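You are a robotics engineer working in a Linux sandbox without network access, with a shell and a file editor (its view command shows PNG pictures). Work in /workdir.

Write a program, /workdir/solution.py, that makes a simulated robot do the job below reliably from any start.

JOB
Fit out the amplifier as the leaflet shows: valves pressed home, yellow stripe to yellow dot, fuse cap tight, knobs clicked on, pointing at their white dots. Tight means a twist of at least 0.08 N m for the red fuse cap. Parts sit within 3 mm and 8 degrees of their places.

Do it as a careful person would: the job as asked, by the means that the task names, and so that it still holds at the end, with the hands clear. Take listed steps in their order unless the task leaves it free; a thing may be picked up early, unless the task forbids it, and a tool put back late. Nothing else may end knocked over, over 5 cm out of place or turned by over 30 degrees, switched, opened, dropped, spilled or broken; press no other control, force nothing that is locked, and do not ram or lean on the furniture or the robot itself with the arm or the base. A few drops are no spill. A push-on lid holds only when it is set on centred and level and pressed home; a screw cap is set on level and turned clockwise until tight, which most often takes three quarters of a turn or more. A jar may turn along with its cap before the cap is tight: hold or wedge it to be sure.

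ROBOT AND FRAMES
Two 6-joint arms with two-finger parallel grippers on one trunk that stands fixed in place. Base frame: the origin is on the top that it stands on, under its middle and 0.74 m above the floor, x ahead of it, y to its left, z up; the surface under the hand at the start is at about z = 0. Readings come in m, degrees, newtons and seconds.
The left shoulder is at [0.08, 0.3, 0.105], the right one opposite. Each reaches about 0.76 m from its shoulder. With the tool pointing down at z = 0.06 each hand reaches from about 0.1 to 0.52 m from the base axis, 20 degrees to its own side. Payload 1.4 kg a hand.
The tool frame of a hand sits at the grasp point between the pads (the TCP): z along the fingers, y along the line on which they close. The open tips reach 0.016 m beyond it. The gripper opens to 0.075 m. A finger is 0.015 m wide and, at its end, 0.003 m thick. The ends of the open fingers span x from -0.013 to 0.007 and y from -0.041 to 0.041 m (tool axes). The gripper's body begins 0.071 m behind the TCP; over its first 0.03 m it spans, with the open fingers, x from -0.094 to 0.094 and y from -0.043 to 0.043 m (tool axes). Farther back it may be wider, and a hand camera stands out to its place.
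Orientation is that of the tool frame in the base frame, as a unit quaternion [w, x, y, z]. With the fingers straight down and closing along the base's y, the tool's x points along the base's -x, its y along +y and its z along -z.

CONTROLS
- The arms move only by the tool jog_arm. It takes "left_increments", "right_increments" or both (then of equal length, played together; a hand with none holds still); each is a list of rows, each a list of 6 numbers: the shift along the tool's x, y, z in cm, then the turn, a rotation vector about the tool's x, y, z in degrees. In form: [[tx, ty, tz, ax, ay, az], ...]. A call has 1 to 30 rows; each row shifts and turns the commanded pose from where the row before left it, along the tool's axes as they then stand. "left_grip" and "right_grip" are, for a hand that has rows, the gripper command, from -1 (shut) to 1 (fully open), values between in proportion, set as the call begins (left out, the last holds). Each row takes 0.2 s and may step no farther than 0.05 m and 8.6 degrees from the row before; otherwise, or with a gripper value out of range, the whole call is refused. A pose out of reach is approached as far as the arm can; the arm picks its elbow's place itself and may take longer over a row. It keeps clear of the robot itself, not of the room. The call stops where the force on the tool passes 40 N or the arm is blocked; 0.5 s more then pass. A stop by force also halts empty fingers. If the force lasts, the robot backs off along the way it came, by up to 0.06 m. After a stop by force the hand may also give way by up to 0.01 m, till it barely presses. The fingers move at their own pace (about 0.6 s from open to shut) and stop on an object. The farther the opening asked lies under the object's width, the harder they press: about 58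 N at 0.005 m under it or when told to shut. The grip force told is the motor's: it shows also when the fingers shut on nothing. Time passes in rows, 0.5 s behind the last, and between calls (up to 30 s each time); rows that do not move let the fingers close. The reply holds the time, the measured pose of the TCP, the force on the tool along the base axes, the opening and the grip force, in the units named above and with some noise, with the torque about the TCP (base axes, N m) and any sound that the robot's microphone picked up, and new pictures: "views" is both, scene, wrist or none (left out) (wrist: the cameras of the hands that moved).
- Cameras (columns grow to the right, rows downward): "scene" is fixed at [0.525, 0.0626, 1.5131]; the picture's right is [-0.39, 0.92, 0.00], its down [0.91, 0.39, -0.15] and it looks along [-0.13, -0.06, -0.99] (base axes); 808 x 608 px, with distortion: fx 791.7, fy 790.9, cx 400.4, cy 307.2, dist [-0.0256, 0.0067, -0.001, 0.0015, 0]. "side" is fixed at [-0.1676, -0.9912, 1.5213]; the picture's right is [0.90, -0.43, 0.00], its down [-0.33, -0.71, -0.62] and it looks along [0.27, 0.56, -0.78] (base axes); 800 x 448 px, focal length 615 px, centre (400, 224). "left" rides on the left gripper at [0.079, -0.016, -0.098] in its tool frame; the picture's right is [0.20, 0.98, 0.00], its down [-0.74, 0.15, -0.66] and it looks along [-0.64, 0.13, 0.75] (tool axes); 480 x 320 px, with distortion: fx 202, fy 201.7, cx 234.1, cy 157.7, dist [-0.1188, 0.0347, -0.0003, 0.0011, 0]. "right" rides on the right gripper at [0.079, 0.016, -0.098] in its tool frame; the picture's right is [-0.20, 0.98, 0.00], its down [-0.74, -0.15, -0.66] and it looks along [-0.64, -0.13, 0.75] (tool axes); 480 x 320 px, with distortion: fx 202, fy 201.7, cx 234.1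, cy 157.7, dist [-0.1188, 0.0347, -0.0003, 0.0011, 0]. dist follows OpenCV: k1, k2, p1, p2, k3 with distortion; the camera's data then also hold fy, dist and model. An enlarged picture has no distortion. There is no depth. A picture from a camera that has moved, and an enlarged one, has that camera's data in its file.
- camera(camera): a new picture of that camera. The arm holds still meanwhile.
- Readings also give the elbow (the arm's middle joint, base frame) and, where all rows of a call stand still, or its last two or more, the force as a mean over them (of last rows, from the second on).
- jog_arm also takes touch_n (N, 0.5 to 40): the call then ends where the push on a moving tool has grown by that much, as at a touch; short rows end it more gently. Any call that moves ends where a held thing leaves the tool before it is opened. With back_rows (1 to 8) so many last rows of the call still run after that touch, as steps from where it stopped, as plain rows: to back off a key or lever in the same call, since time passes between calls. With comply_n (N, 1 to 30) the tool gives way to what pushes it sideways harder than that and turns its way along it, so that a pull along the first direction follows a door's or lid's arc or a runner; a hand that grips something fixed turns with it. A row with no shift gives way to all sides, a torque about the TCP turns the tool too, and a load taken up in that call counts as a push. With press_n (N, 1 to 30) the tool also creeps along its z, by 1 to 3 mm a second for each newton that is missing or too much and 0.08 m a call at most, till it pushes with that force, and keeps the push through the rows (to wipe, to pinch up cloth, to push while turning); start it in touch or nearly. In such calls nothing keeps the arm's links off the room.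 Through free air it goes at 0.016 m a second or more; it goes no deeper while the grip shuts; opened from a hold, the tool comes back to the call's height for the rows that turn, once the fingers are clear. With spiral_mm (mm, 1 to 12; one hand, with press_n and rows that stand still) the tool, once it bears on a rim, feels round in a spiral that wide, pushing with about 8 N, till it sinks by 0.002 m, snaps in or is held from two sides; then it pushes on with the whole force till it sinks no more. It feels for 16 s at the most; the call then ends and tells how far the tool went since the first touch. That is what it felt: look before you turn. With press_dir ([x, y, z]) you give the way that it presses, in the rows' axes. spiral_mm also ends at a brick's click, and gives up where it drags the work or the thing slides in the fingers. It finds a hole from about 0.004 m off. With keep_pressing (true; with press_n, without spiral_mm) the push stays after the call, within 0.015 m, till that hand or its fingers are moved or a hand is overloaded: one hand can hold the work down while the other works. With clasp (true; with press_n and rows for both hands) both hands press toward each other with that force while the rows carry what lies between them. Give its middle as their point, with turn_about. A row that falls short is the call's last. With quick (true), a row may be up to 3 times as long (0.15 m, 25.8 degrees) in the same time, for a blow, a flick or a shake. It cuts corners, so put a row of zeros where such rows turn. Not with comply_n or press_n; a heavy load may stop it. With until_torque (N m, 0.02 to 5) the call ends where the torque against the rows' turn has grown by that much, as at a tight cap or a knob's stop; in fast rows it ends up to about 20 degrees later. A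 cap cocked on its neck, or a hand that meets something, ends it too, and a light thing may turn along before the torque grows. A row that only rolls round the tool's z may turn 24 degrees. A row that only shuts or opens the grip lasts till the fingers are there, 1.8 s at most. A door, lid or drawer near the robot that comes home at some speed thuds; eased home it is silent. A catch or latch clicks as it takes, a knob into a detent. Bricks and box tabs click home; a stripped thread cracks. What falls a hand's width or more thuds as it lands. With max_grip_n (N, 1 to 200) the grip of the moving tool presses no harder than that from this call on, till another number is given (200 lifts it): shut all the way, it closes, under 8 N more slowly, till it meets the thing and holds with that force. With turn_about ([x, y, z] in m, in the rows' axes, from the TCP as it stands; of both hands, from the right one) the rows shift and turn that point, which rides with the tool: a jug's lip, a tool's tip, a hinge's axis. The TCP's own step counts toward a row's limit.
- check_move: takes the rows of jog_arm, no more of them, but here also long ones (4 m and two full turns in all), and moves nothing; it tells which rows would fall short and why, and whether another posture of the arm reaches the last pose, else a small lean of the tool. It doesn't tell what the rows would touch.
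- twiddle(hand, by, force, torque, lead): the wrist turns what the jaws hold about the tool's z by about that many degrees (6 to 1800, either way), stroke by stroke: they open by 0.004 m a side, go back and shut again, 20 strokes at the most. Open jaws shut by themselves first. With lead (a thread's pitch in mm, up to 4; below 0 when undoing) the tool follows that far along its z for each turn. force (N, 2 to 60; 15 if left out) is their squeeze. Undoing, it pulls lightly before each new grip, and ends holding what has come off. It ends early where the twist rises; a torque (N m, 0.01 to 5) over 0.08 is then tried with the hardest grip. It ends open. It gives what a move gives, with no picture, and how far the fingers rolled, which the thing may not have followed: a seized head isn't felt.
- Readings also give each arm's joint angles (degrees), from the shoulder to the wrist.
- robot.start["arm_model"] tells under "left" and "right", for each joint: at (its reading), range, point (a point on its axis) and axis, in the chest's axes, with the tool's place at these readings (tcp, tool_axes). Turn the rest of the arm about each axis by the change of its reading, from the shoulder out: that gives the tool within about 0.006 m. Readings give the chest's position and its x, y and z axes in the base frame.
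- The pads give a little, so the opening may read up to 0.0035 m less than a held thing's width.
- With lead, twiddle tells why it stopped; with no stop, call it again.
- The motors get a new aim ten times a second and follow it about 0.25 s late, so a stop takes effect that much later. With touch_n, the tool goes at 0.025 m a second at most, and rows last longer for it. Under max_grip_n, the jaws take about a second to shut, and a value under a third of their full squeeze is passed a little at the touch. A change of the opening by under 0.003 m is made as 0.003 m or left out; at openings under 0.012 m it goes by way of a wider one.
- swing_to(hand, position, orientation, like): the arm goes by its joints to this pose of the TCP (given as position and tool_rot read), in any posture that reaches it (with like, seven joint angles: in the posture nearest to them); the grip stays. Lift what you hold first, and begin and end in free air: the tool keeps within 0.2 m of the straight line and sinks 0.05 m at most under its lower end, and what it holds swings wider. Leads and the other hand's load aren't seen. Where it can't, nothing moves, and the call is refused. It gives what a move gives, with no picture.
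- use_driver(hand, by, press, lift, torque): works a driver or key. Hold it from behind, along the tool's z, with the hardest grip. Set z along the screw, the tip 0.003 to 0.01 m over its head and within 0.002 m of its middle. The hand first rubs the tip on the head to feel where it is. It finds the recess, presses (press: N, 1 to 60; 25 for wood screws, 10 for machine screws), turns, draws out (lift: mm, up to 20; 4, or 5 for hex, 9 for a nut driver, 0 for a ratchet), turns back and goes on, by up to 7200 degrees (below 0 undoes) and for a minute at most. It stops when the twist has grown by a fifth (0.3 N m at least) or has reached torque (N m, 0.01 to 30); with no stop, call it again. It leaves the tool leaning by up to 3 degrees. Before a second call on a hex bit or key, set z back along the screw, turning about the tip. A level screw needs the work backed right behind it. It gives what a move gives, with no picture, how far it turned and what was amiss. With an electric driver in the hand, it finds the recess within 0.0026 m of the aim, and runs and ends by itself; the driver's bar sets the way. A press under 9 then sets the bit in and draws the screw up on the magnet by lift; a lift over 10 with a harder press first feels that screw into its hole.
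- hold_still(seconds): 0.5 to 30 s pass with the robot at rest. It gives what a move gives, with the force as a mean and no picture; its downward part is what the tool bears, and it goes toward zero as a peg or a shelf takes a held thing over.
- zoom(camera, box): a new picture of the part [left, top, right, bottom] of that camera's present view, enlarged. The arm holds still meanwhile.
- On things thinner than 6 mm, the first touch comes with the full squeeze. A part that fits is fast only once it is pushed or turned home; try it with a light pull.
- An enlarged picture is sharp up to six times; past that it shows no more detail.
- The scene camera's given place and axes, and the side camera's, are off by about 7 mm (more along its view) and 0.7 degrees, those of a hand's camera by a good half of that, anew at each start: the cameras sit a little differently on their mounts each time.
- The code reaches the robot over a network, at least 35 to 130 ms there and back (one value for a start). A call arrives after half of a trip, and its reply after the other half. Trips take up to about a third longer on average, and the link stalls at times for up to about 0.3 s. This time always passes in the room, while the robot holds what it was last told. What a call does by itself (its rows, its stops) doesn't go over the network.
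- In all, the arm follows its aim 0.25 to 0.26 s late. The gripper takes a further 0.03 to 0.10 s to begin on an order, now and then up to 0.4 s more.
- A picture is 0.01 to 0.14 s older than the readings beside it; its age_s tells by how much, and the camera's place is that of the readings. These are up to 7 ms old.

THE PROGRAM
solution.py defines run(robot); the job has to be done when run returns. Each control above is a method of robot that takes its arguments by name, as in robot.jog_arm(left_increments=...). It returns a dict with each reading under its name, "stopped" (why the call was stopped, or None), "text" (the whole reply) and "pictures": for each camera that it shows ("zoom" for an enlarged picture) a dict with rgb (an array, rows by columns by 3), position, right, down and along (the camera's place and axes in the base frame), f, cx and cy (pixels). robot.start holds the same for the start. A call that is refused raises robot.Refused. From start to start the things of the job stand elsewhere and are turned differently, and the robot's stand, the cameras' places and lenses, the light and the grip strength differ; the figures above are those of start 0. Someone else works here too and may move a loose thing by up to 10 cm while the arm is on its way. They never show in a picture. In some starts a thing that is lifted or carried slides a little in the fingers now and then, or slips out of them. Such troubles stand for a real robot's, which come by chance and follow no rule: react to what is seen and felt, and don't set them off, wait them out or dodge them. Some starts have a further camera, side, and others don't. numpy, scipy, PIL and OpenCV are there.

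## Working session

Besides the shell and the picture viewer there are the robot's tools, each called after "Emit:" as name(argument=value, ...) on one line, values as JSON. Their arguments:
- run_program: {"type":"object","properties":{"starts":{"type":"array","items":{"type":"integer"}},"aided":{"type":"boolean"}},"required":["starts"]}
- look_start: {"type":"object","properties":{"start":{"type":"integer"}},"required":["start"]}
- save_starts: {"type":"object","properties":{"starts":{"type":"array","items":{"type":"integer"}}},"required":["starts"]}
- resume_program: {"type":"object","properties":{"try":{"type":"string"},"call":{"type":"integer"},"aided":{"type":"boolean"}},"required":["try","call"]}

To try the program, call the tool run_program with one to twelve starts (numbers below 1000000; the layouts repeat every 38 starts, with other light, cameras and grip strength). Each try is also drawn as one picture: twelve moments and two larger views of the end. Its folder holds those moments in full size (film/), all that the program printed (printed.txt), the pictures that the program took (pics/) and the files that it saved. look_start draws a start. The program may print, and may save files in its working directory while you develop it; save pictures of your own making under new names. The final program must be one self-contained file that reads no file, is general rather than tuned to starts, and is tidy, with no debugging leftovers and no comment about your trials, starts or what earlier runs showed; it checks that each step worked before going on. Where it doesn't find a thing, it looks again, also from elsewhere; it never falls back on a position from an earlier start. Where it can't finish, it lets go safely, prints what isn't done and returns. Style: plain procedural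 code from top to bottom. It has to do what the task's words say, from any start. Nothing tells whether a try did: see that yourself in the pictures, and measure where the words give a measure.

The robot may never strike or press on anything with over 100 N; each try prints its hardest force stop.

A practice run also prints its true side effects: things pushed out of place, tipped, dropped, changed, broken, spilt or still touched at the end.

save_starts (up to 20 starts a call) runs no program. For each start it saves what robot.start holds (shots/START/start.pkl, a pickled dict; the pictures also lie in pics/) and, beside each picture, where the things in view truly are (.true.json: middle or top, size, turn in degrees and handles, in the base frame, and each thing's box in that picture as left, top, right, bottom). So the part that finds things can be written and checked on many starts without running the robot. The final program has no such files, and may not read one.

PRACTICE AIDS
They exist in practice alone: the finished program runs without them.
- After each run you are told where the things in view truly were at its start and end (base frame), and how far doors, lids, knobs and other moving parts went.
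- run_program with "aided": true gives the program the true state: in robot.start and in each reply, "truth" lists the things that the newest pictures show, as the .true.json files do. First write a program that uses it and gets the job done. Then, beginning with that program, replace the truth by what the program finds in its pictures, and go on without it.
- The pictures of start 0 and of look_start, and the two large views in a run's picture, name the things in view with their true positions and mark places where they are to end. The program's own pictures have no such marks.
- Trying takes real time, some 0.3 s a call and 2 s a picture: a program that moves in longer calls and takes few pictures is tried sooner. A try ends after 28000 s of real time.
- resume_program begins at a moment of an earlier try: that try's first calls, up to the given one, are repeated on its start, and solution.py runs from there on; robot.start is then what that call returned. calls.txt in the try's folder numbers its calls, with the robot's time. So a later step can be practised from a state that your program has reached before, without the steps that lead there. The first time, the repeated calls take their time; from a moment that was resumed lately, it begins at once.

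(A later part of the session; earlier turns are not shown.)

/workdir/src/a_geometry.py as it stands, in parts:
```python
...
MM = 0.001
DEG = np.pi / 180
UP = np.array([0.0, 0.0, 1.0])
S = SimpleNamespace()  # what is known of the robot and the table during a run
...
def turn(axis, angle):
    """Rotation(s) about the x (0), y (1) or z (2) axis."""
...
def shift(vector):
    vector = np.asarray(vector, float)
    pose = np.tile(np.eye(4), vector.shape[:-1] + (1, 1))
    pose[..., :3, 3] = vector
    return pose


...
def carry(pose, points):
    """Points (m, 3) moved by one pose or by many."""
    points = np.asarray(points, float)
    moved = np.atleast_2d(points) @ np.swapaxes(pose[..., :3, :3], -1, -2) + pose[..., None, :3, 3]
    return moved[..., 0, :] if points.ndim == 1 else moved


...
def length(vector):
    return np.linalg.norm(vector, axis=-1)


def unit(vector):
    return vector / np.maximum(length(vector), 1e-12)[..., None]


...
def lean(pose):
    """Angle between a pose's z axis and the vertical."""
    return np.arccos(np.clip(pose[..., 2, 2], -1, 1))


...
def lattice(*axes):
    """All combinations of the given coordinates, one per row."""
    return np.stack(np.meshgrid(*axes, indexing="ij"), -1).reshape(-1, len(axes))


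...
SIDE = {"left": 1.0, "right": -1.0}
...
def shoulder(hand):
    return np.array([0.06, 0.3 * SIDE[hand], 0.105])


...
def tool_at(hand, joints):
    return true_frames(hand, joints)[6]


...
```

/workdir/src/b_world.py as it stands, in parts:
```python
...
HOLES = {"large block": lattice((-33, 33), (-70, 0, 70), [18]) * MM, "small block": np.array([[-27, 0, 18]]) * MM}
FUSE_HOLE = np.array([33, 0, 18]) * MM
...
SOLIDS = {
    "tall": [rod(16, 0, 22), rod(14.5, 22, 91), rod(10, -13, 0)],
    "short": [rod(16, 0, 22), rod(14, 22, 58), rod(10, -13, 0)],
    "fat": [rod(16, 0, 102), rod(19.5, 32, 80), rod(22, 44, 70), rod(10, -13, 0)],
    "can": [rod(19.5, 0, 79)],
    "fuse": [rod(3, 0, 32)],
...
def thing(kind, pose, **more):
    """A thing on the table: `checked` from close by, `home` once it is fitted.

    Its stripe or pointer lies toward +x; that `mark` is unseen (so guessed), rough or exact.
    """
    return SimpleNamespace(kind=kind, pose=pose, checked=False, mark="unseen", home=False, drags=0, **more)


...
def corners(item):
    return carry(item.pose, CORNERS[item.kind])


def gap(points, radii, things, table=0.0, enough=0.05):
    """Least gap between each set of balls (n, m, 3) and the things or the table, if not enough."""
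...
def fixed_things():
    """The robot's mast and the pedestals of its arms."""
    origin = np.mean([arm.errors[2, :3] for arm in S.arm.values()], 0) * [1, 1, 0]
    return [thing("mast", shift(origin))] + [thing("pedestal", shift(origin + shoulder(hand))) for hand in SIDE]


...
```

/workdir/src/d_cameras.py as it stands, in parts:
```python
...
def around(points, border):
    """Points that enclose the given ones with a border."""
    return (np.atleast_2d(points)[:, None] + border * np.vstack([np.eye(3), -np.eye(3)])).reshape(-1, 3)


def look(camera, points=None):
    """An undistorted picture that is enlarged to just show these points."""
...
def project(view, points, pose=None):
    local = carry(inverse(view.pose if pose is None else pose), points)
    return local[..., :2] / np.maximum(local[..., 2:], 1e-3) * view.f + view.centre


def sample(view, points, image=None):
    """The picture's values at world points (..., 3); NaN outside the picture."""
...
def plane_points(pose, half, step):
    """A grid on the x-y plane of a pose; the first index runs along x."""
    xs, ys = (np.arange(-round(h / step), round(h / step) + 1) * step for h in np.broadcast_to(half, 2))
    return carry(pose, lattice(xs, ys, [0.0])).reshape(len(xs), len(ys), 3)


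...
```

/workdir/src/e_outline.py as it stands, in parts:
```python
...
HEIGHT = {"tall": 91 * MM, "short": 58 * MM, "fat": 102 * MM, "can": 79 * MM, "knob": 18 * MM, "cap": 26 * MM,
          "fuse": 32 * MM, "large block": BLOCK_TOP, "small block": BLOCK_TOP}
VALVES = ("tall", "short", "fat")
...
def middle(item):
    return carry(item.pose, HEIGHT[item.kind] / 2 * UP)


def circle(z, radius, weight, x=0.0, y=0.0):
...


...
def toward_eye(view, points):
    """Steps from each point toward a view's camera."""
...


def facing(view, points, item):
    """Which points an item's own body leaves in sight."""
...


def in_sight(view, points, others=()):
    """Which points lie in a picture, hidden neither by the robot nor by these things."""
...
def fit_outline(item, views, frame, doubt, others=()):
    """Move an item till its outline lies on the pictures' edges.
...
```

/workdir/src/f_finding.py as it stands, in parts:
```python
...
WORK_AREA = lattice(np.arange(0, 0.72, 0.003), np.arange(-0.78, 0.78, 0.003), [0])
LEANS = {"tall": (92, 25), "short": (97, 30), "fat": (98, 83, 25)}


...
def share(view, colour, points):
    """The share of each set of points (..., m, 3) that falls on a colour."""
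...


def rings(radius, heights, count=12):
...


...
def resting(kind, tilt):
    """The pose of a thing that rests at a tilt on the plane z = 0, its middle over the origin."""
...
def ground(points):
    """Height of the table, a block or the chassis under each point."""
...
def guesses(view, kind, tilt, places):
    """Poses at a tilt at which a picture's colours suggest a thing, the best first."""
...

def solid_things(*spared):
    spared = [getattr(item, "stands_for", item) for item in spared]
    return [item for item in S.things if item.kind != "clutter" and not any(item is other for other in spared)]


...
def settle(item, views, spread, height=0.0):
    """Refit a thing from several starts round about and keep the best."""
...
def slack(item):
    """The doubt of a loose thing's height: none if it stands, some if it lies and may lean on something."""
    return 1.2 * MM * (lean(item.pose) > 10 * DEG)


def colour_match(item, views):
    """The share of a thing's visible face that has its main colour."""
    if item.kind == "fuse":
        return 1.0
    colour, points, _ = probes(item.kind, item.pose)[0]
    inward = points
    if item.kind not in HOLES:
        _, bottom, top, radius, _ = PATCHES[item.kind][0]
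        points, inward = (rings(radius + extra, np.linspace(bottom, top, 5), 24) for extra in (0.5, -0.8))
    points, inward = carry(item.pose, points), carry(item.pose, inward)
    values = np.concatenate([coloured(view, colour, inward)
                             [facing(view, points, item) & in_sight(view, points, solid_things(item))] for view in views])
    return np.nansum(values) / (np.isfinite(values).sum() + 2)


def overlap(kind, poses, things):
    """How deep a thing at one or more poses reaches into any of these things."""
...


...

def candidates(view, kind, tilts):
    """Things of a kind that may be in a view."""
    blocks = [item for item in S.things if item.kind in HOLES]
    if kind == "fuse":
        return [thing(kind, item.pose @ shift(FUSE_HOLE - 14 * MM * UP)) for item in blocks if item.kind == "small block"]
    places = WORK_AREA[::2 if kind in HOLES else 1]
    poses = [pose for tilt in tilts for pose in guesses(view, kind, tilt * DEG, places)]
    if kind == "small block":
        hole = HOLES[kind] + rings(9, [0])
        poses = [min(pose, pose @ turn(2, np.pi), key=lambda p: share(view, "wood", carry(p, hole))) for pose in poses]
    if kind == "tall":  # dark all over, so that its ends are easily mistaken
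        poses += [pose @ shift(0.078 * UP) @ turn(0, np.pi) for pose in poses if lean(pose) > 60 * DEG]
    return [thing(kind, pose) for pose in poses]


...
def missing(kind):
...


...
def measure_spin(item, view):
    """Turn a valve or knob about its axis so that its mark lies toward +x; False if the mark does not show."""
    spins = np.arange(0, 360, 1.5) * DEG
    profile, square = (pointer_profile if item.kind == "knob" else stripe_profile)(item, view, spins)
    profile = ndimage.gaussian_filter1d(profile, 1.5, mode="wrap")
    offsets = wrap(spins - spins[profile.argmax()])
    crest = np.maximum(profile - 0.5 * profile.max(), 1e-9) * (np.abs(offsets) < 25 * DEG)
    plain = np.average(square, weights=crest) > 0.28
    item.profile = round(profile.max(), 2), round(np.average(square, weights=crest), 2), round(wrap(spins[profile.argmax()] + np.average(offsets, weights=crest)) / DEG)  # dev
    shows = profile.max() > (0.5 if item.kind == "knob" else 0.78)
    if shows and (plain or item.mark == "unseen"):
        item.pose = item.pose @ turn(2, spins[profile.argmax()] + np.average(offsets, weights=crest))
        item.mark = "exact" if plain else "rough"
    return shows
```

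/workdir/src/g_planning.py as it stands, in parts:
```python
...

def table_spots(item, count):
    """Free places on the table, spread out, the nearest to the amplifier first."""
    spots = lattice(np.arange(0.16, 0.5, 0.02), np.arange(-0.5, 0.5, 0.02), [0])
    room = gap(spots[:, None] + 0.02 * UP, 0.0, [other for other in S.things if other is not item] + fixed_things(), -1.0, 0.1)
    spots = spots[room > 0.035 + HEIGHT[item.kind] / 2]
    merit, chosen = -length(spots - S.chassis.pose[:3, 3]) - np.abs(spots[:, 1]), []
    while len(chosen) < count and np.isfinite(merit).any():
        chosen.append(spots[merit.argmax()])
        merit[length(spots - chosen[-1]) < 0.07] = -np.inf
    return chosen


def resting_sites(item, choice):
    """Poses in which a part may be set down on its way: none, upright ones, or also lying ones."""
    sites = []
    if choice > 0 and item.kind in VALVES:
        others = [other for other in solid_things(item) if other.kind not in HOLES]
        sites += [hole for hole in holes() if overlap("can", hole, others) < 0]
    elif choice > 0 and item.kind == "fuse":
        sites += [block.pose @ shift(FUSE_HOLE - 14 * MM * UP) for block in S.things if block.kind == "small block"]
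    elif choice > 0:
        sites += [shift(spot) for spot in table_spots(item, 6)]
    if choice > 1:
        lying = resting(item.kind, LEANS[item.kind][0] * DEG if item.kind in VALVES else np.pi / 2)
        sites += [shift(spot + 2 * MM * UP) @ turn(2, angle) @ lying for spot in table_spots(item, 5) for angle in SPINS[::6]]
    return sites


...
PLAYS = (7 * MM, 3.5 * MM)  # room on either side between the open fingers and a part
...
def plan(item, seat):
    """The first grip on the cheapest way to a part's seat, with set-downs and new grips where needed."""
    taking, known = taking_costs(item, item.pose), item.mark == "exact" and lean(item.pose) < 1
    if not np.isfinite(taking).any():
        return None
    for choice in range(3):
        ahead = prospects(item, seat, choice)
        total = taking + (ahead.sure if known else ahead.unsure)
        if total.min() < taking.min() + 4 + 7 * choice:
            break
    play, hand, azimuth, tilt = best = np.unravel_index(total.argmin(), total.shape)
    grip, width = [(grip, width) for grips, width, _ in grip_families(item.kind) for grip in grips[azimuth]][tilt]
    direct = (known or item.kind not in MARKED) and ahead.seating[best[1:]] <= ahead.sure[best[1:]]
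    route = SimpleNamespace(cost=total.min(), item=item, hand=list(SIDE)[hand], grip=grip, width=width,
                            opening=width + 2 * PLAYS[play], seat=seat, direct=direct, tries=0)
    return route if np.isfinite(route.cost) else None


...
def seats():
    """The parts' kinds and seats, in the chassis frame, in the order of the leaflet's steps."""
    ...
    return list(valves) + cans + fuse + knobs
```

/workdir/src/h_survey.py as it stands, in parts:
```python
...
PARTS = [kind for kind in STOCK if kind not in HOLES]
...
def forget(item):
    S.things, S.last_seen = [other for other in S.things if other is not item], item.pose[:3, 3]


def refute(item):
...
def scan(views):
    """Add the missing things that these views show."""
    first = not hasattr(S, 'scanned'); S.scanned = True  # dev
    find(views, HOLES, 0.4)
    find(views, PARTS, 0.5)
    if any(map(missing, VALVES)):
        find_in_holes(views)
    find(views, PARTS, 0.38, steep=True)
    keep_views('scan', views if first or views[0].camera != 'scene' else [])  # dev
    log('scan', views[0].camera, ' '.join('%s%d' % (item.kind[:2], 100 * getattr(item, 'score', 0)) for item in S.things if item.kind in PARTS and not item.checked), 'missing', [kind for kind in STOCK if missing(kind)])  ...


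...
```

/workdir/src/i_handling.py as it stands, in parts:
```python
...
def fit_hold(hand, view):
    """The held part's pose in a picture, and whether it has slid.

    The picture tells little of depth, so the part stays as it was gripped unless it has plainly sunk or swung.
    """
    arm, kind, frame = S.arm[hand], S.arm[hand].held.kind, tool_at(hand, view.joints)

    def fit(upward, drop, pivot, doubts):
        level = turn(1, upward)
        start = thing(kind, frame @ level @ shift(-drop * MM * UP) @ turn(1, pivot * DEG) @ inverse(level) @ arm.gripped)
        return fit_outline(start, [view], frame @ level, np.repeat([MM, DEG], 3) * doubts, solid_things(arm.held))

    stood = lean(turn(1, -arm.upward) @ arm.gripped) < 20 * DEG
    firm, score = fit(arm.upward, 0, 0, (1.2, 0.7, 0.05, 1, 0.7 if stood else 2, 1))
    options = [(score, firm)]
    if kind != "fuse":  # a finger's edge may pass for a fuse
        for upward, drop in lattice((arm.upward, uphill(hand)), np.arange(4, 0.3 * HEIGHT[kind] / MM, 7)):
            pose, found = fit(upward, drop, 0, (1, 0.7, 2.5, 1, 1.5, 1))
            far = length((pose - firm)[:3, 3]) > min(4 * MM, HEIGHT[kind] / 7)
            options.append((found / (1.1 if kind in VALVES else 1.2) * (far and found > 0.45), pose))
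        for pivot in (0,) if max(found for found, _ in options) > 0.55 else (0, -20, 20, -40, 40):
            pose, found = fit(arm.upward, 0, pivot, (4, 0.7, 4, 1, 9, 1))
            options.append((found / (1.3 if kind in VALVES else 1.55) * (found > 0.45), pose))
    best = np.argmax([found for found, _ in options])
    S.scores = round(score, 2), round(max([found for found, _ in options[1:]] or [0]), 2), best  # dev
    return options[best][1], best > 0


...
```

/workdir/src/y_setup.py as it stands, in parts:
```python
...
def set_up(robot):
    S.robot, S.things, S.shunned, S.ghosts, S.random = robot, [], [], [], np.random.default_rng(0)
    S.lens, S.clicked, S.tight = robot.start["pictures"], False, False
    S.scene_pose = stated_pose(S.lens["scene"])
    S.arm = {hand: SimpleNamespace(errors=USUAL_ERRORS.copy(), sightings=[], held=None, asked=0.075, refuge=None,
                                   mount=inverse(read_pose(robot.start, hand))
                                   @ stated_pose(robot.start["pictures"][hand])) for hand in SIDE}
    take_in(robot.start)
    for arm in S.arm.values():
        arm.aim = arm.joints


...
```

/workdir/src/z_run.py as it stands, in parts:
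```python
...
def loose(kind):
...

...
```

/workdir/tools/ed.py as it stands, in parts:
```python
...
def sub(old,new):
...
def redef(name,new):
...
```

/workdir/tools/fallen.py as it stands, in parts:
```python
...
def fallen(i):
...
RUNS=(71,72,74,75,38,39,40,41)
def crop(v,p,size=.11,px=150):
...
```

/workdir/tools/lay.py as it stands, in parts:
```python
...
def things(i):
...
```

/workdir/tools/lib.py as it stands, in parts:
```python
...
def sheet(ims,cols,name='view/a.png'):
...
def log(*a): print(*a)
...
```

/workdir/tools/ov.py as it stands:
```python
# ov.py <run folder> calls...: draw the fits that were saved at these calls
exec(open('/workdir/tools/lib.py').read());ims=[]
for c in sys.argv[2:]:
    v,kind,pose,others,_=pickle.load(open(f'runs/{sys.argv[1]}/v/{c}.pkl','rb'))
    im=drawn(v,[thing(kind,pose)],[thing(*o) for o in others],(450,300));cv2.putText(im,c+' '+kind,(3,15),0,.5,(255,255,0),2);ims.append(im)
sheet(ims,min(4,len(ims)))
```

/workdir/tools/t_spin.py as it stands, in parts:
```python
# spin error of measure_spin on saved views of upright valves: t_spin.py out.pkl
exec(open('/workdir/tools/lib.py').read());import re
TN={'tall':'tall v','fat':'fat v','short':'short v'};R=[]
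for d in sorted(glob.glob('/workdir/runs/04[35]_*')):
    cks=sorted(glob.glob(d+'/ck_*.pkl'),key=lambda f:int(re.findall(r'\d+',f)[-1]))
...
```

```bash
cd /workdir; export OMP_NUM_THREADS=1 OPENBLAS_NUM_THREADS=1; python3 - <<'E'
exec(open('/workdir/tools/ed.py').read())
redef('stripe_profile','''
def stripe_profile(item, view, spins):
    """How yellow a valve's base is at each spin, and how squarely that side faces the camera."""
    poses = item.pose @ turn(2, spins)
    points = carry(poses, lattice([16.4], [0], np.linspace(2, 19, 8)) * MM)
    rays = unit(view.pose[:3, 3] - points.mean(1))
    square, across = (poses[:, :3, 0] * rays).sum(1), unit(np.cross(rays, item.pose[:3, 2]))
    seen = in_sight(view, points.reshape(-1, 3), solid_things(item)).reshape(len(spins), -1) & (square > -0.05)[:, None]
    aside = (poses[:, :3, 0] * across).sum(1)[:, None, None]
    beyond = points + across[:, None] * (20 * np.sign(aside) - 16.4 * aside) * MM  # just past the base's edge
    red, green, blue = np.moveaxis(np.nan_to_num(sample(view, np.stack([points, beyond]))) + 10, -1, 0)
    beside = np.percentile(green[0][seen] if seen.any() else green[0], 25)
    yellow, behind = np.clip([np.log(green / beside) / 0.5, (red / blue - 1.1) / 0.2,
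                              ((green - blue) / np.maximum(red - blue, 1) - 0.55) / 0.15], 0, 1).prod(0)
    yellow *= 1 - behind * (np.abs(aside[:, 0]) > 0.85)
    return (yellow * seen).sum(1) / np.maximum(seen.sum(1), 4), square
''')
E
timeout 550 python3 tools/t_spin.py /tmp/spin1.pkl; python3 tools/ov.py 043_start53 905; python3 - <<'E'
exec(open('/workdir/tools/lib.py').read())
A,B=(pickle.load(open(f'/tmp/spin{k}.pkl','rb')) for k in (0,1))
print([(a[0][4:],round(a[3],2),a[4],b[4]) for a,b in zip(A,B) if a[1]=='exact' and b[1]!='exact'])
ims=[]
for r in [r for r in B if (abs(r[2])>20) or (r[1]=='unseen' and r[3]>.4)][:24]:
    v,kind,pose,others,_=pickle.load(open('/workdir/runs/'+r[0],'rb'))
    im=crop=cv2.resize(cv2.getRectSubPix(v.rgb,(int(.06*v.f/length(pose[:3,3]-v.pose[:3,3])),)*2,tuple(map(float,project(v,carry(pose,.011*UP))))),(200,200));cv2.putText(im,f'{r[1][0]} {r[2]:.0f} {r[3]:.2f} {r[4][0]:.2f}',(3,15),0,.5,(255,0,255),2);ims.append(im)
sheet(ims,8)
E
```

```text
exact 469 [0.65 2.36 7.86] >10: 4 >25: 1 square>.35: 408
rough 186 [ 2.1  10.68 27.01] >10: 22 >25: 4 square>.35: 1
unseen 400 [0. 0. 0.] >10: 0 >25: 0 square>.35: 19
[('043_start53/v/905.pkl', 'exact', 37), ('043_start54/v/207.pkl', 'rough', 25), ('043_start62/v/322.pkl', 'rough', 27), ('045_start77/v/793.pkl', 'rough', -45), ('045_start79/v/386.pkl', 'rough', 29)]
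[('start53/v/1105.pkl', np.float64(0.38), (np.float64(0.85), np.float64(0.39), 1), (np.float64(0.72), np.float64(0.4), 1))]
```

View /workdir/view/a.png

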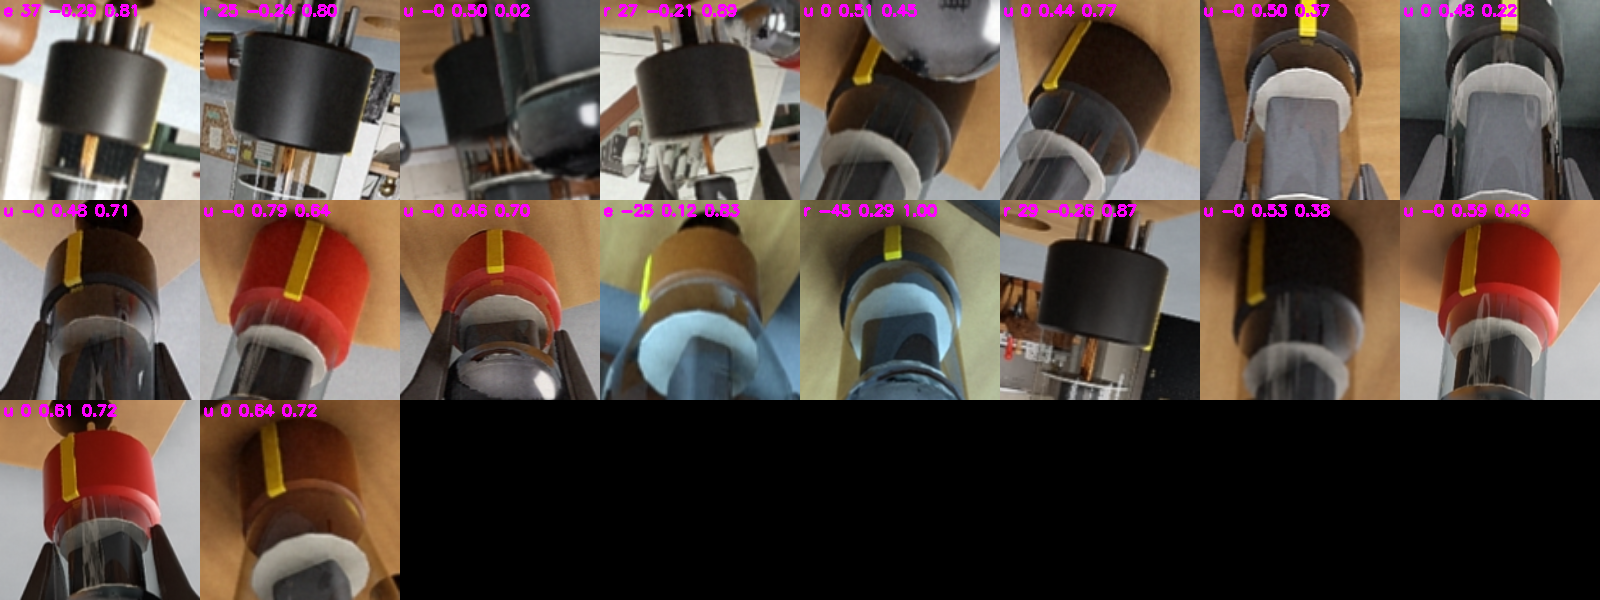

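```bash
cd /workdir; export OMP_NUM_THREADS=1 OPENBLAS_NUM_THREADS=1; python3 - <<'E'
import pickle,numpy as np
B=pickle.load(open('/tmp/spin1.pkl','rb'))
P=np.array([r[4] for r in B],float)
for lo,hi in ((.3,.4),(.4,.5),(.5,.6),(.6,.7),(.7,.78),(.78,.9),(.9,1.1)):
    for a,b in ((-1,.28),(.28,.35),(.35,2)):
        e=np.abs(P[(P[:,0]>=lo)&(P[:,0]<hi)&(P[:,1]>=a)&(P[:,1]<b),2]);print(f'{lo}-{hi} sq{a}: n{len(e)} >8:{(e>8).sum()} >25:{(e>25).sum()}',end=' | ')
    print()
E
```

```text
0.3-0.4 sq-1: n13 >8:5 >25:0 | 0.3-0.4 sq0.28: n0 >8:0 >25:0 | 0.3-0.4 sq0.35: n4 >8:1 >25:1 | 
0.4-0.5 sq-1: n8 >8:4 >25:0 | 0.4-0.5 sq0.28: n1 >8:0 >25:0 | 0.4-0.5 sq0.35: n2 >8:0 >25:0 | 
0.5-0.6 sq-1: n9 >8:3 >25:1 | 0.5-0.6 sq0.28: n1 >8:0 >25:0 | 0.5-0.6 sq0.35: n0 >8:0 >25:0 | 
0.6-0.7 sq-1: n10 >8:6 >25:1 | 0.6-0.7 sq0.28: n0 >8:0 >25:0 | 0.6-0.7 sq0.35: n3 >8:1 >25:0 | 
0.7-0.78 sq-1: n15 >8:6 >25:0 | 0.7-0.78 sq0.28: n4 >8:1 >25:1 | 0.7-0.78 sq0.35: n11 >8:1 >25:0 | 
0.78-0.9 sq-1: n32 >8:10 >25:2 | 0.78-0.9 sq0.28: n5 >8:2 >25:1 | 0.78-0.9 sq0.35: n9 >8:1 >25:0 | 
0.9-1.1 sq-1: n155 >8:19 >25:1 | 0.9-1.1 sq0.28: n61 >8:0 >25:0 | 0.9-1.1 sq0.35: n395 >8:2 >25:0 | 
```

```bash
cd /workdir; export OMP_NUM_THREADS=1 OPENBLAS_NUM_THREADS=1; python3 - <<'E'
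exec(open('/workdir/tools/ed.py').read())
sub('''    plain = np.average(square, weights=crest) > 0.28
''','''    plain = np.average(square, weights=crest) > (0.28 if profile.max() > 0.9 else 0.35)
''')
sub('(0.5 if item.kind == "knob" else 0.78)','(0.5 if item.kind == "knob" else 0.68)')
sub('''        hole = HOLES[kind] + rings(9, [0])
        poses = [min(pose, pose @ turn(2, np.pi), key=lambda p: share(view, "wood", carry(p, hole))) for pose in poses]
''','''        poses += [pose @ turn(2, np.pi) for pose in poses]
''')
redef('table_spots','''
def table_spots(item, count):
    """Free places on the table, spread out: for each hand in turn a roomy one near the amplifier."""
    spots = lattice(np.arange(0.1, 0.5, 0.02), np.arange(-0.54, 0.55, 0.02), [0])
    others = [other for other in S.things if other is not item] + fixed_things()
    room = gap(spots[:, None] + 0.02 * UP, 0.0, others, -1.0, 0.1) - HEIGHT[item.kind] / 2
    merit, chosen = 12 * np.minimum(room, 0.04) - length(spots - S.chassis.pose[:3, 3]) - np.abs(spots[:, 1]), []
    for hand in list(SIDE) * (count // 2):
        fit = (room > 0.022) & (np.abs(length((spots - shoulder(hand))[:, :2]) - 0.33) < 0.14)
        if fit.any():
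            chosen.append(spots[fit][merit[fit].argmax()])
            room[length(spots - chosen[-1]) < 0.07] = 0
    return chosen
''')
sub('for spot in table_spots(item, 5) for angle','for spot in table_spots(item, 6) for angle')
sub('''        total = taking + (ahead.sure if known else ahead.unsure)
''','''        total = taking + np.minimum(ahead.sure if known else ahead.unsure, 60)  # with no way in sight, move it anyhow
''')
sub('''    route = SimpleNamespace(cost=total.min(), item=item, hand=list(SIDE)[hand], grip=grip, width=width,
                            opening=width + 2 * PLAYS[play], seat=seat, direct=direct, tries=0)
    return route if np.isfinite(route.cost) else None
''','''    return SimpleNamespace(cost=total.min(), item=item, hand=list(SIDE)[hand], grip=grip, width=width,
                           opening=width + 2 * PLAYS[play], seat=seat, direct=direct, tries=0)
''')
sub('''    if kind != "fuse":  # a finger's edge may pass for a fuse
''','''    hidden = gap(toward_eye(view, corners(arm.held)), 0.0, solid_things(arm.held), -1.0, 0.0) < -MM
    if hidden.mean() < 0.3 and kind != "fuse":  # a finger's edge may pass for a fuse
''')
E
cat > /tmp/a.py <<'E'
exec(open('/workdir/tools/lib.py').read())
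d='/workdir/runs/045_start78/'
vars(S).update(pickle.load(open(d+'ck_947.pkl','rb')))
it=loose('short')[0];print(np.array(table_spots(it,6)))
t=time.time();r=plan(it,S.chassis.pose@seats()[6][1]);print(r.cost,r.hand,180-lean(r.grip)/DEG,time.time()-t)
v,kind,pose,others,T=pickle.load(open('/workdir/runs/045_start83/v/1061.pkl','rb'))
vars(S).update(pickle.load(open('/workdir/runs/045_start83/ck_1059.pkl','rb')));arm=S.arm['right'];arm.held.pose=tool_at('right',v.joints)@arm.hold
print(gap(toward_eye(v, corners(arm.held)), 0.0, solid_things(arm.held), -1.0, 0.0),fit_hold('right',v)[1])
E
python3 /tmp/a.py
```

```text
[[ 0.14  0.    0.  ]
 [ 0.14  0.08  0.  ]
 [ 0.14 -0.16  0.  ]
 [ 0.1   0.14  0.  ]
 [ 0.46  0.24  0.  ]
 [ 0.26 -0.3   0.  ]]
8.567140411948643 right 105.00000000000001 8.03171420097351
[ 0.  0.  0.  0. -0. -0. -0. -0.] False
```

```bash
cd /workdir; export OMP_NUM_THREADS=1 OPENBLAS_NUM_THREADS=1; cat > /tmp/ob.py <<'E'
exec(open('/workdir/tools/fallen.py').read())
def oblongs(view, kind, spot):
    radius, half = SOLIDS[kind][0][2], HEIGHT[kind] / 2
    step = np.sqrt(radius * MM) / 2.5
    places = plane_points(shift(spot * [1, 1, 0]), 0.1 + half, step)
    places[..., 2] = ground(places.reshape(-1, 3)).reshape(places.shape[:2]) + radius
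    slope = np.stack(np.gradient(ndimage.gaussian_filter(np.log(sample(view, places).mean(-1) + 25), 0.8)), -1)
    cells, angles, merits = plane_points(np.eye(4), 1.3 * half, step)[..., :2], np.arange(0, 180, 6) * DEG, []
    for axes in turn(2, angles)[:, :2, :2]:
        strength, local = np.nan_to_num(np.abs(slope @ axes)), cells @ axes
        strength = np.maximum(strength - 0.7 * strength[..., ::-1], 0)
        strength = np.float32(strength / (strength + 0.04))
        along, across = local[..., 0], local[..., 1]
        merit = 1.0
        for a, b in lattice((-1, 1), (-1, 1)):
            side = (np.abs(across - b * radius) < step) & (np.abs(along - a * 0.7 * half) < 0.3 * half)
            merit = merit * (cv2.filter2D(strength[..., 1], -1, side / side.sum()) + 0.1)
        for a in (-1, 1):
            end = (np.abs(along - a * half) < 1.5 * step) & (np.abs(across) < 0.8 * radius)
            merit = merit * (cv2.filter2D(strength[..., 0], -1, end / end.sum()) + 0.1)
        merits.append(merit ** (1 / 6))
    merits = np.array(merits)
    peaks = np.argwhere((merits == ndimage.maximum_filter(merits, (7, 7, 7), mode=('wrap','nearest','nearest'))) & (merits > 0.25))
    k, i, j = peaks.T
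    poses = shift(places[i, j] - radius * UP) @ turn(2, angles[k]) @ resting(kind, np.pi / 2)
    free = (overlap(kind, poses, solid_things() + fixed_things()) < 2 * MM) & in_sight(view, places[i, j], solid_things()) & (np.abs(places[i, j] - spot)[:, :2].max(1) < .102)
    return list(zip(merits[k, i, j][free], poses[free]))
if __name__=='__main__':
  for i in RUNS:
    V,P,n=fallen(i)
    S.things=S.things+[thing(p.kind,shift(p.centre-HEIGHT[p.kind]/2*UP)) for p in P if p.kind in('knob','cap') ]
    for kind in ('can','fuse'):
        t=time.time();C=sorted([(m,p,v) for v in V[1:] for m,p in oblongs(v,kind,v.spot)],key=lambda c:-c[0])
        for p in P:
            if p.kind==kind and p.tilt>10:
                d=[length(carry(c[1],HEIGHT[kind]/2*UP)-p.centre) for c in C];r=[k for k in range(len(d)) if d[k]<.008][:1]
                print(i,kind,p.centre*1000,'n',len(C),'rank',r,[round(C[k][0],2) for k in r],'top',np.array([c[0] for c in C[:4]]),round(time.time()-t))
E
python3 /tmp/ob.py
```

```text
71 can [ 354.22 -267.68   19.  ] n 323 rank [1] [np.float32(0.64)] top [0.67 0.64 0.61 0.55] 4
71 can [230.26 -39.19  19.  ] n 323 rank [0] [np.float32(0.67)] top [0.67 0.64 0.61 0.55] 4
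71 fuse [ 472.25 -275.18   21.  ] n 2150 rank [0] [np.float32(0.64)] top [0.64 0.63 0.56 0.56] 18
72 can [182.18 189.53  19.  ] n 347 rank [5] [np.float32(0.59)] top [0.63 0.61 0.61 0.6 ] 4
72 can [ 355.25 -103.26   19.  ] n 347 rank [6] [np.float32(0.58)] top [0.63 0.61 0.61 0.6 ] 4
72 fuse [ 471.34 -116.44    3.  ] n 2920 rank [1] [np.float32(0.6)] top [0.7  0.6  0.6  0.56] 18
74 can [ 389.65 -334.39   19.  ] n 350 rank [0] [np.float32(0.59)] top [0.59 0.58 0.56 0.5 ] 4
74 can [186.64 -72.84  19.  ] n 350 rank [1] [np.float32(0.58)] top [0.59 0.58 0.56 0.5 ] 4
74 fuse [ 322.02 -154.87    3.  ] n 2141 rank [0] [np.float32(0.61)] top [0.61 0.6  0.59 0.58] 19
75 can [294.24 -76.54  78.  ] n 333 rank [] [] top [0.63 0.59 0.59 0.57] 4
75 fuse [ 356.21 -152.57   55.  ] n 1985 rank [45] [np.float32(0.47)] top [0.59 0.58 0.56 0.56] 18
38 can [ 425.12 -381.13   19.  ] n 397 rank [1] [np.float32(0.67)] top [0.68 0.67 0.64 0.58] 4
38 can [656.04  60.03  19.  ] n 397 rank [] [] top [0.68 0.67 0.64 0.58] 4
38 fuse [ 401.97 -149.33    3.  ] n 2170 rank [0] [np.float32(0.58)] top [0.58 0.58 0.57 0.53] 18
39 can [310.61 136.22  85.  ] n 372 rank [] [] top [0.63 0.5  0.49 0.48] 4
39 can [169.44  16.59  20.  ] n 372 rank [0] [np.float32(0.63)] top [0.63 0.5  0.49 0.48] 4
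39 fuse [290.57 132.42  55.  ] n 1680 rank [170] [np.float32(0.39)] top [0.59 0.57 0.55 0.54] 18
40 can [ 373.09 -366.66   19.  ] n 265 rank [0] [np.float32(0.64)] top [0.64 0.59 0.58 0.56] 4
40 fuse [ 410.6  -238.52    3.  ] n 2018 rank [0] [np.float32(0.67)] top [0.67 0.63 0.63 0.61] 18
41 can [478.68 -68.89  19.  ] n 369 rank [0] [np.float32(0.76)] top [0.76 0.68 0.59 0.55] 4
41 can [ 157.08 -141.66   19.  ] n 369 rank [1] [np.float32(0.68)] top [0.76 0.68 0.59 0.55] 4
41 fuse [ 506.42 -203.74    3.  ] n 1993 rank [8] [np.float32(0.58)] top [0.73 0.65 0.63 0.61] 19
```

```bash
cd /workdir; export OMP_NUM_THREADS=1 OPENBLAS_NUM_THREADS=1; grep -n "def lean" -A4 src/a_geometry.py; grep -n "lean(" src/*.py | grep -v "# dev" | cut -c1-170; python3 - <<'E'
exec(open('/workdir/tools/ed.py').read())
sub('''LEANS = {"tall": (92, 25), "short": (97, 30), "fat": (98, 83, 25)}
''','''TILES = lattice(np.arange(0.1, 0.75, 0.2), np.arange(-0.6, 0.65, 0.2), [0])
LEANS = {"tall": (92, 25), "short": (97, 30), "fat": (98, 83, 25)}
BORES = {"knob": (-0.3, 1.5, 7), "cap": (-0.3, 4, 10.5), "can": (79.3, 3, 12)}  # a dark hole's height; radii in and round it
''')
sub('''def solid_things(*spared):''','''def oblongs(view, kind, spot):
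    """Merits and poses round a spot at which a picture's edges suggest a part that lies on its side."""
    radius, half = SOLIDS[kind][0][2], HEIGHT[kind] / 2
    step, angles, merits = np.sqrt(radius * MM) / 2.5, np.arange(0, 180, 9) * DEG, []
    places, cells = plane_points(shift(spot), 0.1 + half, step), plane_points(np.eye(4), 1.3 * half, step)[..., :2]
    places[..., 2] = ground(places.reshape(-1, 3)).reshape(places.shape[:2]) + radius
    slope = np.stack(np.gradient(ndimage.gaussian_filter(np.log(sample(view, places).mean(-1) + 25), 0.8)), -1)
    for axes in turn(2, angles)[:, :2, :2]:
        strength = np.nan_to_num(np.abs(slope @ axes))
        strength = np.maximum(strength - 0.7 * strength[..., ::-1], 0)
        strength = np.float32(strength / (strength + 0.04))
        edges = [(0, (end * half, 0), (1.5 * step, 0.8 * radius)) for end in (-1, 1)]
        edges += [(1, centre, (0.3 * half, step)) for centre in lattice((-0.7 * half, 0.7 * half), (-radius, radius))]
        strips = [(way, (np.abs(cells @ axes - centre) < size).all(-1)) for way, centre, size in edges]
        merits.append(np.prod([cv2.filter2D(strength[..., way], -1, strip / strip.sum()) + 0.1 for way, strip in strips], 0))
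    merits = np.array(merits) ** (1 / 6)
    k, i, j = np.nonzero((merits == ndimage.maximum_filter(merits, (5, 7, 7), mode="wrap")) & (merits > 0.4))
    poses = shift(places[i, j] - radius * UP) @ turn(2, angles[k]) @ resting(kind, np.pi / 2)
    return [(merit, pose) for merit, pose, place in zip(merits[k, i, j], poses, places[i, j])
            if np.abs(place - spot)[:2].max() < 0.102 and overlap(kind, pose, solid_things() + fixed_things()) < 2 * MM]


def solid_things(*spared):''')
redef('refit','''
def tipped(pose):
    return abs(pose[2, 2]) < np.cos(10 * DEG)


def refit(item, views, spread, height=0.0):
    """Fit a resting thing to pictures; returns how well its edges and its colour agree with them.

    It keeps its height and lean unless a doubt of the `height` is given.
    """
    axis, lies = item.pose[:3, 2], tipped(item.pose)
    frame = shift(middle(item)) @ turn(2, np.arctan2(axis[1], axis[0]))
    swivel = spread / 0.1 if item.kind in HOLES else 2 * spread / HEIGHT[item.kind] * lies
    tipping = (1.5 * DEG if item.home else 0.75 * swivel * (height > 0)) * (item.kind in VALVES)
    doubt = np.maximum([spread * (1 + lies), spread, height, tipping * (lean(item.pose) < 1), tipping, swivel], 1e-6)
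    item.pose, edges = fit_outline(item, views, frame, doubt, solid_things(item))
    return edges * np.clip(0.6 + 0.7 * colour_match(item, views), 0, 1)
''')
sub('return 1.2 * MM * (lean(item.pose) > 10 * DEG)','return 1.2 * MM * tipped(item.pose)')
sub('''    if item.kind == "fuse":
        return 1.0
''','''    if item.kind == "fuse" or (item.kind == "can" and lean(item.pose) > 1):
        return 1.0
''')
redef('closer','''
def enlarged(views, spot):
    """An enlarged view round a spot: one of these, or a new one, which is added."""
    for view in views[1:]:
        if length(view.spot - spot) < MM:
            return view
    views.append(look(views[0].camera, around(spot, 0.17 if views[0].camera == "scene" else 0.12)))
    views[-1].spot = spot
    return views[-1]


def closer(views, item):
    """An enlarged view that shows a thing well, if the first of these views shows it at all."""
    points = around(corners(item), 8 * MM)
    for view in views[1:]:
        if (np.abs(project(view, points) / view.size - 0.5) < 0.5).all():
            return view
    return enlarged(views, np.round(middle(item), 1)) if in_sight(views[0], points).any() else views[0]


def fallen(views, kind):
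    """Poses in which a part other than a valve may lie on its side."""
    if kind in ("knob", "cap"):
        return [pose @ turn(2, angle) @ resting(kind, np.pi / 2)
                for pose in guesses(views[0], kind, 0, WORK_AREA) for angle in np.arange(0, 180, 30) * DEG]
    near = length(TILES - views[0].pose[:3, 3]) < (2 if views[0].camera == "scene" else 0.5)
    found = [entry for spot in TILES[near] if in_sight(views[0], spot + rings(70, [0])).mean() > 0.3
             for entry in oblongs(enlarged(views, spot), kind, spot)]
    return [pose for _, pose in sorted(found, key=lambda entry: -entry[0])[:25]]
''')
redef('candidates','''
def candidates(views, kind, odd):
    """Things of a kind that may be in these views; if asked also in `odd` poses, as after a fall."""
    if kind == "fuse":
        poses = [item.pose @ shift(FUSE_HOLE - 14 * MM * UP) for item in S.things if item.kind == "small block"]
    else:
        poses = [pose for tilt in LEANS.get(kind, [0]) if odd or not 0 < tilt < 60
                 for pose in guesses(views[0], kind, tilt * DEG, WORK_AREA[::2 if kind in HOLES else 1])]
    if kind == "small block":
        poses += [pose @ turn(2, np.pi) for pose in poses]
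    if kind == "tall":  # dark all over, so that its ends are easily mistaken
        poses += [pose @ shift(0.078 * UP) @ turn(0, np.pi) for pose in poses if lean(pose) > 60 * DEG]
    if odd and kind in S.strayed and kind not in VALVES:
        poses += fallen(views, kind)
    return [thing(kind, pose) for pose in poses]
''')
redef('find','''
def alike(item, other, distance):
    """Whether two things are of one kind and lie much the same."""
    return (item.kind == other.kind and length(middle(other) - middle(item)) < distance
            and (item.kind in VALVES or abs(item.pose[:3, 2] @ other.pose[:3, 2]) > 0.9))


def find(views, kinds, needed, odd=False):
    """Add what these views show of the things that are missing."""
    found = []
    for kind in filter(missing, kinds):
        for item in candidates(views, kind, odd):
            view = closer(views, item)
            score = refit(item, [view], 3 * MM, slack(item))
            known = (any(best > score and alike(item, other, 4 * MM) for best, other in found)
                     or any(alike(item, other, 0.015) for other in S.ghosts))
            if score > 0.2 if kind in HOLES else score > 0.4 and not known:
                score = settle(item, [view], (1 if kind == "fuse" and tipped(item.pose) else 3) * MM, slack(item))
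                found.append((score, item))
    for score, item in sorted(found, key=lambda entry: -entry[0]):
        score -= 0.15 * (item.kind == "can" and not tipped(item.pose))  # any dark spot looks a little like one
        others = [other for other in solid_things() if item.kind != "fuse" or other.kind not in HOLES]
        if score > needed and missing(item.kind) and overlap(item.kind, item.pose, others) < 3 * MM:
            item.score = score  # dev
            S.things.append(item)


def turn_right_way(item, views):
    """Turn a part end for end if its dark hole shows at the other end, or fails to show at its own."""
    height, inner, outer = BORES[item.kind]
    reversed_pose, signs = item.pose @ shift(HEIGHT[item.kind] * UP) @ turn(0, np.pi), 0.0
    for view in views:
        for pose, sign in ((item.pose, 1), (reversed_pose, -1)):
            hole, face = carry(pose, rings(inner, [height])), carry(pose, rings(outer, [height]))
            if (facing(view, hole, item) & in_sight(view, hole, solid_things(item))).mean() > 0.7:
                darker = np.log(np.nanmedian(sample(view, face).mean(1) + 10) / np.nanmedian(sample(view, hole).mean(1) + 10))
                signs += sign * (np.clip(darker, 0, 0.5) - 0.25) * (pose[:3, 2] @ unit(view.pose[:3, 3] - hole[0])) ** 2
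    item.signs = signs  # dev
    if signs < 0:
        item.pose, item.mark = reversed_pose, "unseen"
''')
sub('find(views, PARTS, 0.38, steep=True)','find(views, PARTS, 0.38, odd=True)')
sub('''    S.things, S.last_seen = [other for other in S.things if other is not item], item.pose[:3, 3]
''','''    S.things, S.last_seen = [other for other in S.things if other is not item], item.pose[:3, 3]
    S.strayed.add(item.kind)
''')
sub('S.lens, S.clicked, S.tight = robot.start["pictures"], False, False','S.lens, S.clicked, S.tight, S.strayed = robot.start["pictures"], False, False, set()')
E
cat > tools/t_fallen.py <<'E'
exec(open('/workdir/tools/lib.py').read());fallen_=fallen;exec(open('/workdir/tools/fallen.py').read().split('\n',1)[1]);load=fallen;fallen=fallen_
def enlarged(views,spot):
    return min(views[1:],key=lambda v:length(v.spot-spot))
TILES=lattice((.1,.3,.5),(-.4,-.2,0,.2),[0]);ims=[]
for i in map(int,sys.argv[1:]):
    V,P,n=load(i);S.strayed={'can','knob','cap','fuse'};S.things=[t for t in S.things if t.kind not in S.strayed];old=list(S.things);t=time.time()
    find(V,PARTS,.5);a=len(S.things);find(V,PARTS,.38,True);out=[]
    for k,it in enumerate(S.things):
        if k<len(old): continue
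        p=min([p for p in P if p.kind==it.kind] or [None],key=lambda p:p and length(p.centre-middle(it)));d=length(p.centre-middle(it))*1000 if p else 999
        s=f"{it.kind}{'*'*(k>=a)} {it.score:.2f} L{lean(it.pose)/DEG:.0f}"+(f"/{p.tilt} d{d:.0f}" if d<15 else ' FALSE')
        if d<15 and p.views:
            sc=settle(it,p.views,2.5*MM,slack(it));s+=f" w{sc:.2f} d{length(p.centre-middle(it))*1000:.0f}"
            if it.kind in BORES: turn_right_way(it,p.views);s+=f" s{it.signs:.2f}"
            v=p.views[0];im=crop(v,p.centre,HEIGHT[it.kind]*1.2+.025,130);u=(project(v,carry(it.pose,HEIGHT[it.kind]*UP))-project(v,p.centre))*130/((HEIGHT[it.kind]*1.2+.025)*v.f/length(p.centre-v.pose[:3,3]))+65
            cv2.circle(im,tuple(map(int,u)),3,(0,255,0),-1);cv2.putText(im,f"{i} {getattr(it,'signs',0):.2f}",(2,12),0,.4,(255,255,0),1);ims.append(im)
        if d<15: p.found=True
        out.append(s)
    print(i,round(time.time()-t),'s:','; '.join(out),'| missed',[(p.kind,p.tilt,list(map(int,p.centre*1000))) for p in P if not hasattr(p,'found')],flush=True)
pickle.dump(ims,open(f'/tmp/ims{sys.argv[1]}.pkl','wb'))
E
(python3 tools/t_fallen.py 71 72 74 75 > /tmp/o1 2>&1 &  python3 tools/t_fallen.py 38 39 40 41 > /tmp/o2 2>&1; wait); cat /tmp/o1 /tmp/o2; python3 - <<'E'
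exec(open('/workdir/tools/lib.py').read());sheet(pickle.load(open('/tmp/ims71.pkl','rb'))+pickle.load(open('/tmp/ims38.pkl','rb')),11)
E
```

```text
94:def lean(pose):
95-    """Angle between a pose's z axis and the vertical."""
96-    return np.arccos(np.clip(pose[..., 2, 2], -1, 1))
97-
98-
src/a_geometry.py:94:def lean(pose):
src/a_geometry.py:102:    result = from_vector(np.r_[0, 0, 0, axis * lean(pose)]) @ pose
src/f_finding.py:158:    axis, tipped = item.pose[:3, 2], lean(item.pose) > 10 * DEG
src/f_finding.py:162:    doubt = np.maximum([spread * (1 + tipped), spread, height, tipping * (lean(item.pose) < 1), tipping, swivel], 1e-6)
src/f_finding.py:178:    return 1.2 * MM * (lean(item.pose) > 10 * DEG)
src/f_finding.py:225:        poses += [pose @ shift(0.078 * UP) @ turn(0, np.pi) for pose in poses if lean(pose) > 60 * DEG]
src/g_planning.py:80:        slant = tilt / (30 * DEG) if number == 0 else tilt / (90 * DEG) * (lean(site) < 1)
src/g_planning.py:132:    on_site = np.array([((site @ turn(2, SPINS))[:, :3, 0] @ way > 0.3) & (lean(site) < 1) for site, way in zip(sites, toward)])
src/g_planning.py:159:    taking, known = taking_costs(item, item.pose), item.mark == "exact" and lean(item.pose) < 1
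src/h_survey.py:51:    seen, views, tipped = np.zeros(len(band)), [], lean(item.pose) > 10 * DEG
src/i_handling.py:26:    stood = lean(turn(1, -arm.upward) @ arm.gripped) < 20 * DEG
src/i_handling.py:110:    if item.mark == "exact" and lean(item.pose) > 1:  # closing fingers may roll a lying valve
src/i_handling.py:320:    item.checked = lean(pose) < 1 and (item.kind not in VALVES or item.mark == "exact") and not regardless
src/z_run.py:28:    options.sort(key=lambda option: option[0] / 2 + np.interp(lean(option[1].pose) / DEG, (5, 12, 45, 80), (0, -2, -2, 2)))
src/z_run.py:30:        route = cost > (4.5 if item.drags < 2 else 99) and lean(item.pose) > 1.2 and plan_drag(item)
71 10 s: knob 0.70 L0/180 d1 w0.70 d2 s-0.48; fuse 0.60 L0/90 d9 w0.42 d4; knob 0.58 L0/0 d2; cap* 0.71 L90/90 d2 w0.70 d3 s-0.03; knob* 0.63 L90/89 d2 w0.66 d3 s-0.01; can* 0.58 L90 FALSE; can* 0.57 L90/90 d1 w0.44 d3 s0.00 | missed [('can', 90, [354, -267, 19])]
72 14 s: knob 0.73 L0/0 d2; fuse 0.52 L0 FALSE; can* 0.79 L90/89 d2 w0.71 d1 s-0.00; knob* 0.75 L90/90 d1 w0.69 d3 s-0.04; cap* 0.74 L90/89 d2 w0.66 d1 s0.05; knob* 0.74 L90/87 d1 w0.65 d3 s-0.01; can* 0.69 L90/90 d3 w0.61 d4 s0.03 | missed [('fuse', 90, [471, -116, 2])]
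74 11 s: fuse 0.56 L0 FALSE; knob* 0.67 L90/90 d2 w0.68 d3 s0.05; knob* 0.67 L90/90 d2 w0.67 d2 s-0.00; knob* 0.64 L90/90 d2 w0.58 d5 s0.01; can* 0.63 L90/89 d2 w0.65 d1 s0.00; can* 0.53 L90 FALSE | missed [('can', 90, [389, -334, 19]), ('fuse', 90, [322, -154, 3]), ('cap', 89, [667, -141, 12])]
75 24 s: knob 0.75 L0/0 d1; knob 0.71 L0/0 d0; cap* 0.74 L90/89 d1 w0.70 d2 s0.03; knob* 0.66 L90/87 d1 w0.56 d1 s-0.02; can* 0.46 L0/5 d4; fuse* 0.58 L90 FALSE; can* 0.47 L90 FALSE | missed [('can', 79, [294, -76, 78]), ('fuse', 90, [356, -152, 55])]
38 23 s: cap* 0.75 L90/89 d1 w0.71 d2 s0.02; fuse* 0.66 L90/90 d1 w0.64 d1; can* 0.63 L90/90 d2 w0.43 d2 s-0.03; knob* 0.63 L90/87 d1 w0.64 d3 s0.11; can* 0.57 L90 FALSE | missed [('can', 90, [656, 60, 19]), ('knob', 87, [255, -15, 12]), ('knob', 87, [259, -84, 12])]
39 25 s: knob 0.72 L0/0 d2; knob 0.71 L0/180 d1 w0.70 d0 s-0.29; knob 0.69 L0/0 d2; can* 0.69 L90/90 d1 w0.64 d1 s-0.00; cap* 0.68 L90/90 d2 w0.74 d1 s0.01; fuse* 0.61 L90 FALSE; can* 0.44 L90 FALSE | missed [('can', 90, [310, 136, 85]), ('fuse', 90, [290, 132, 55])]
40 13 s: knob 0.78 L0/180 d2 w0.63 d1 s-0.40; can 0.62 L0/0 d1; fuse 0.54 L0 FALSE; cap* 0.70 L90/89 d2 w0.55 d1 s-0.02; knob* 0.67 L90/87 d2 w0.59 d3 s-0.04; can* 0.64 L90 FALSE | missed [('can', 90, [373, -366, 19]), ('fuse', 90, [410, -238, 3]), ('knob', 90, [16, -380, -728])]
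41 24 s: knob 0.67 L0/0 d2; cap 0.52 L0 FALSE; can* 0.73 L90/90 d1 w0.79 d2 s0.08; knob* 0.71 L90/89 d2 w0.70 d2 s-0.03; fuse* 0.67 L90/90 d3 w0.54 d5; knob* 0.65 L90/87 d3 w0.60 d5 s0.00; can* 0.58 L90/90 d3 w0.60 d3 s-0.10 | missed [('cap', 180, [430, -71, 13])]
```

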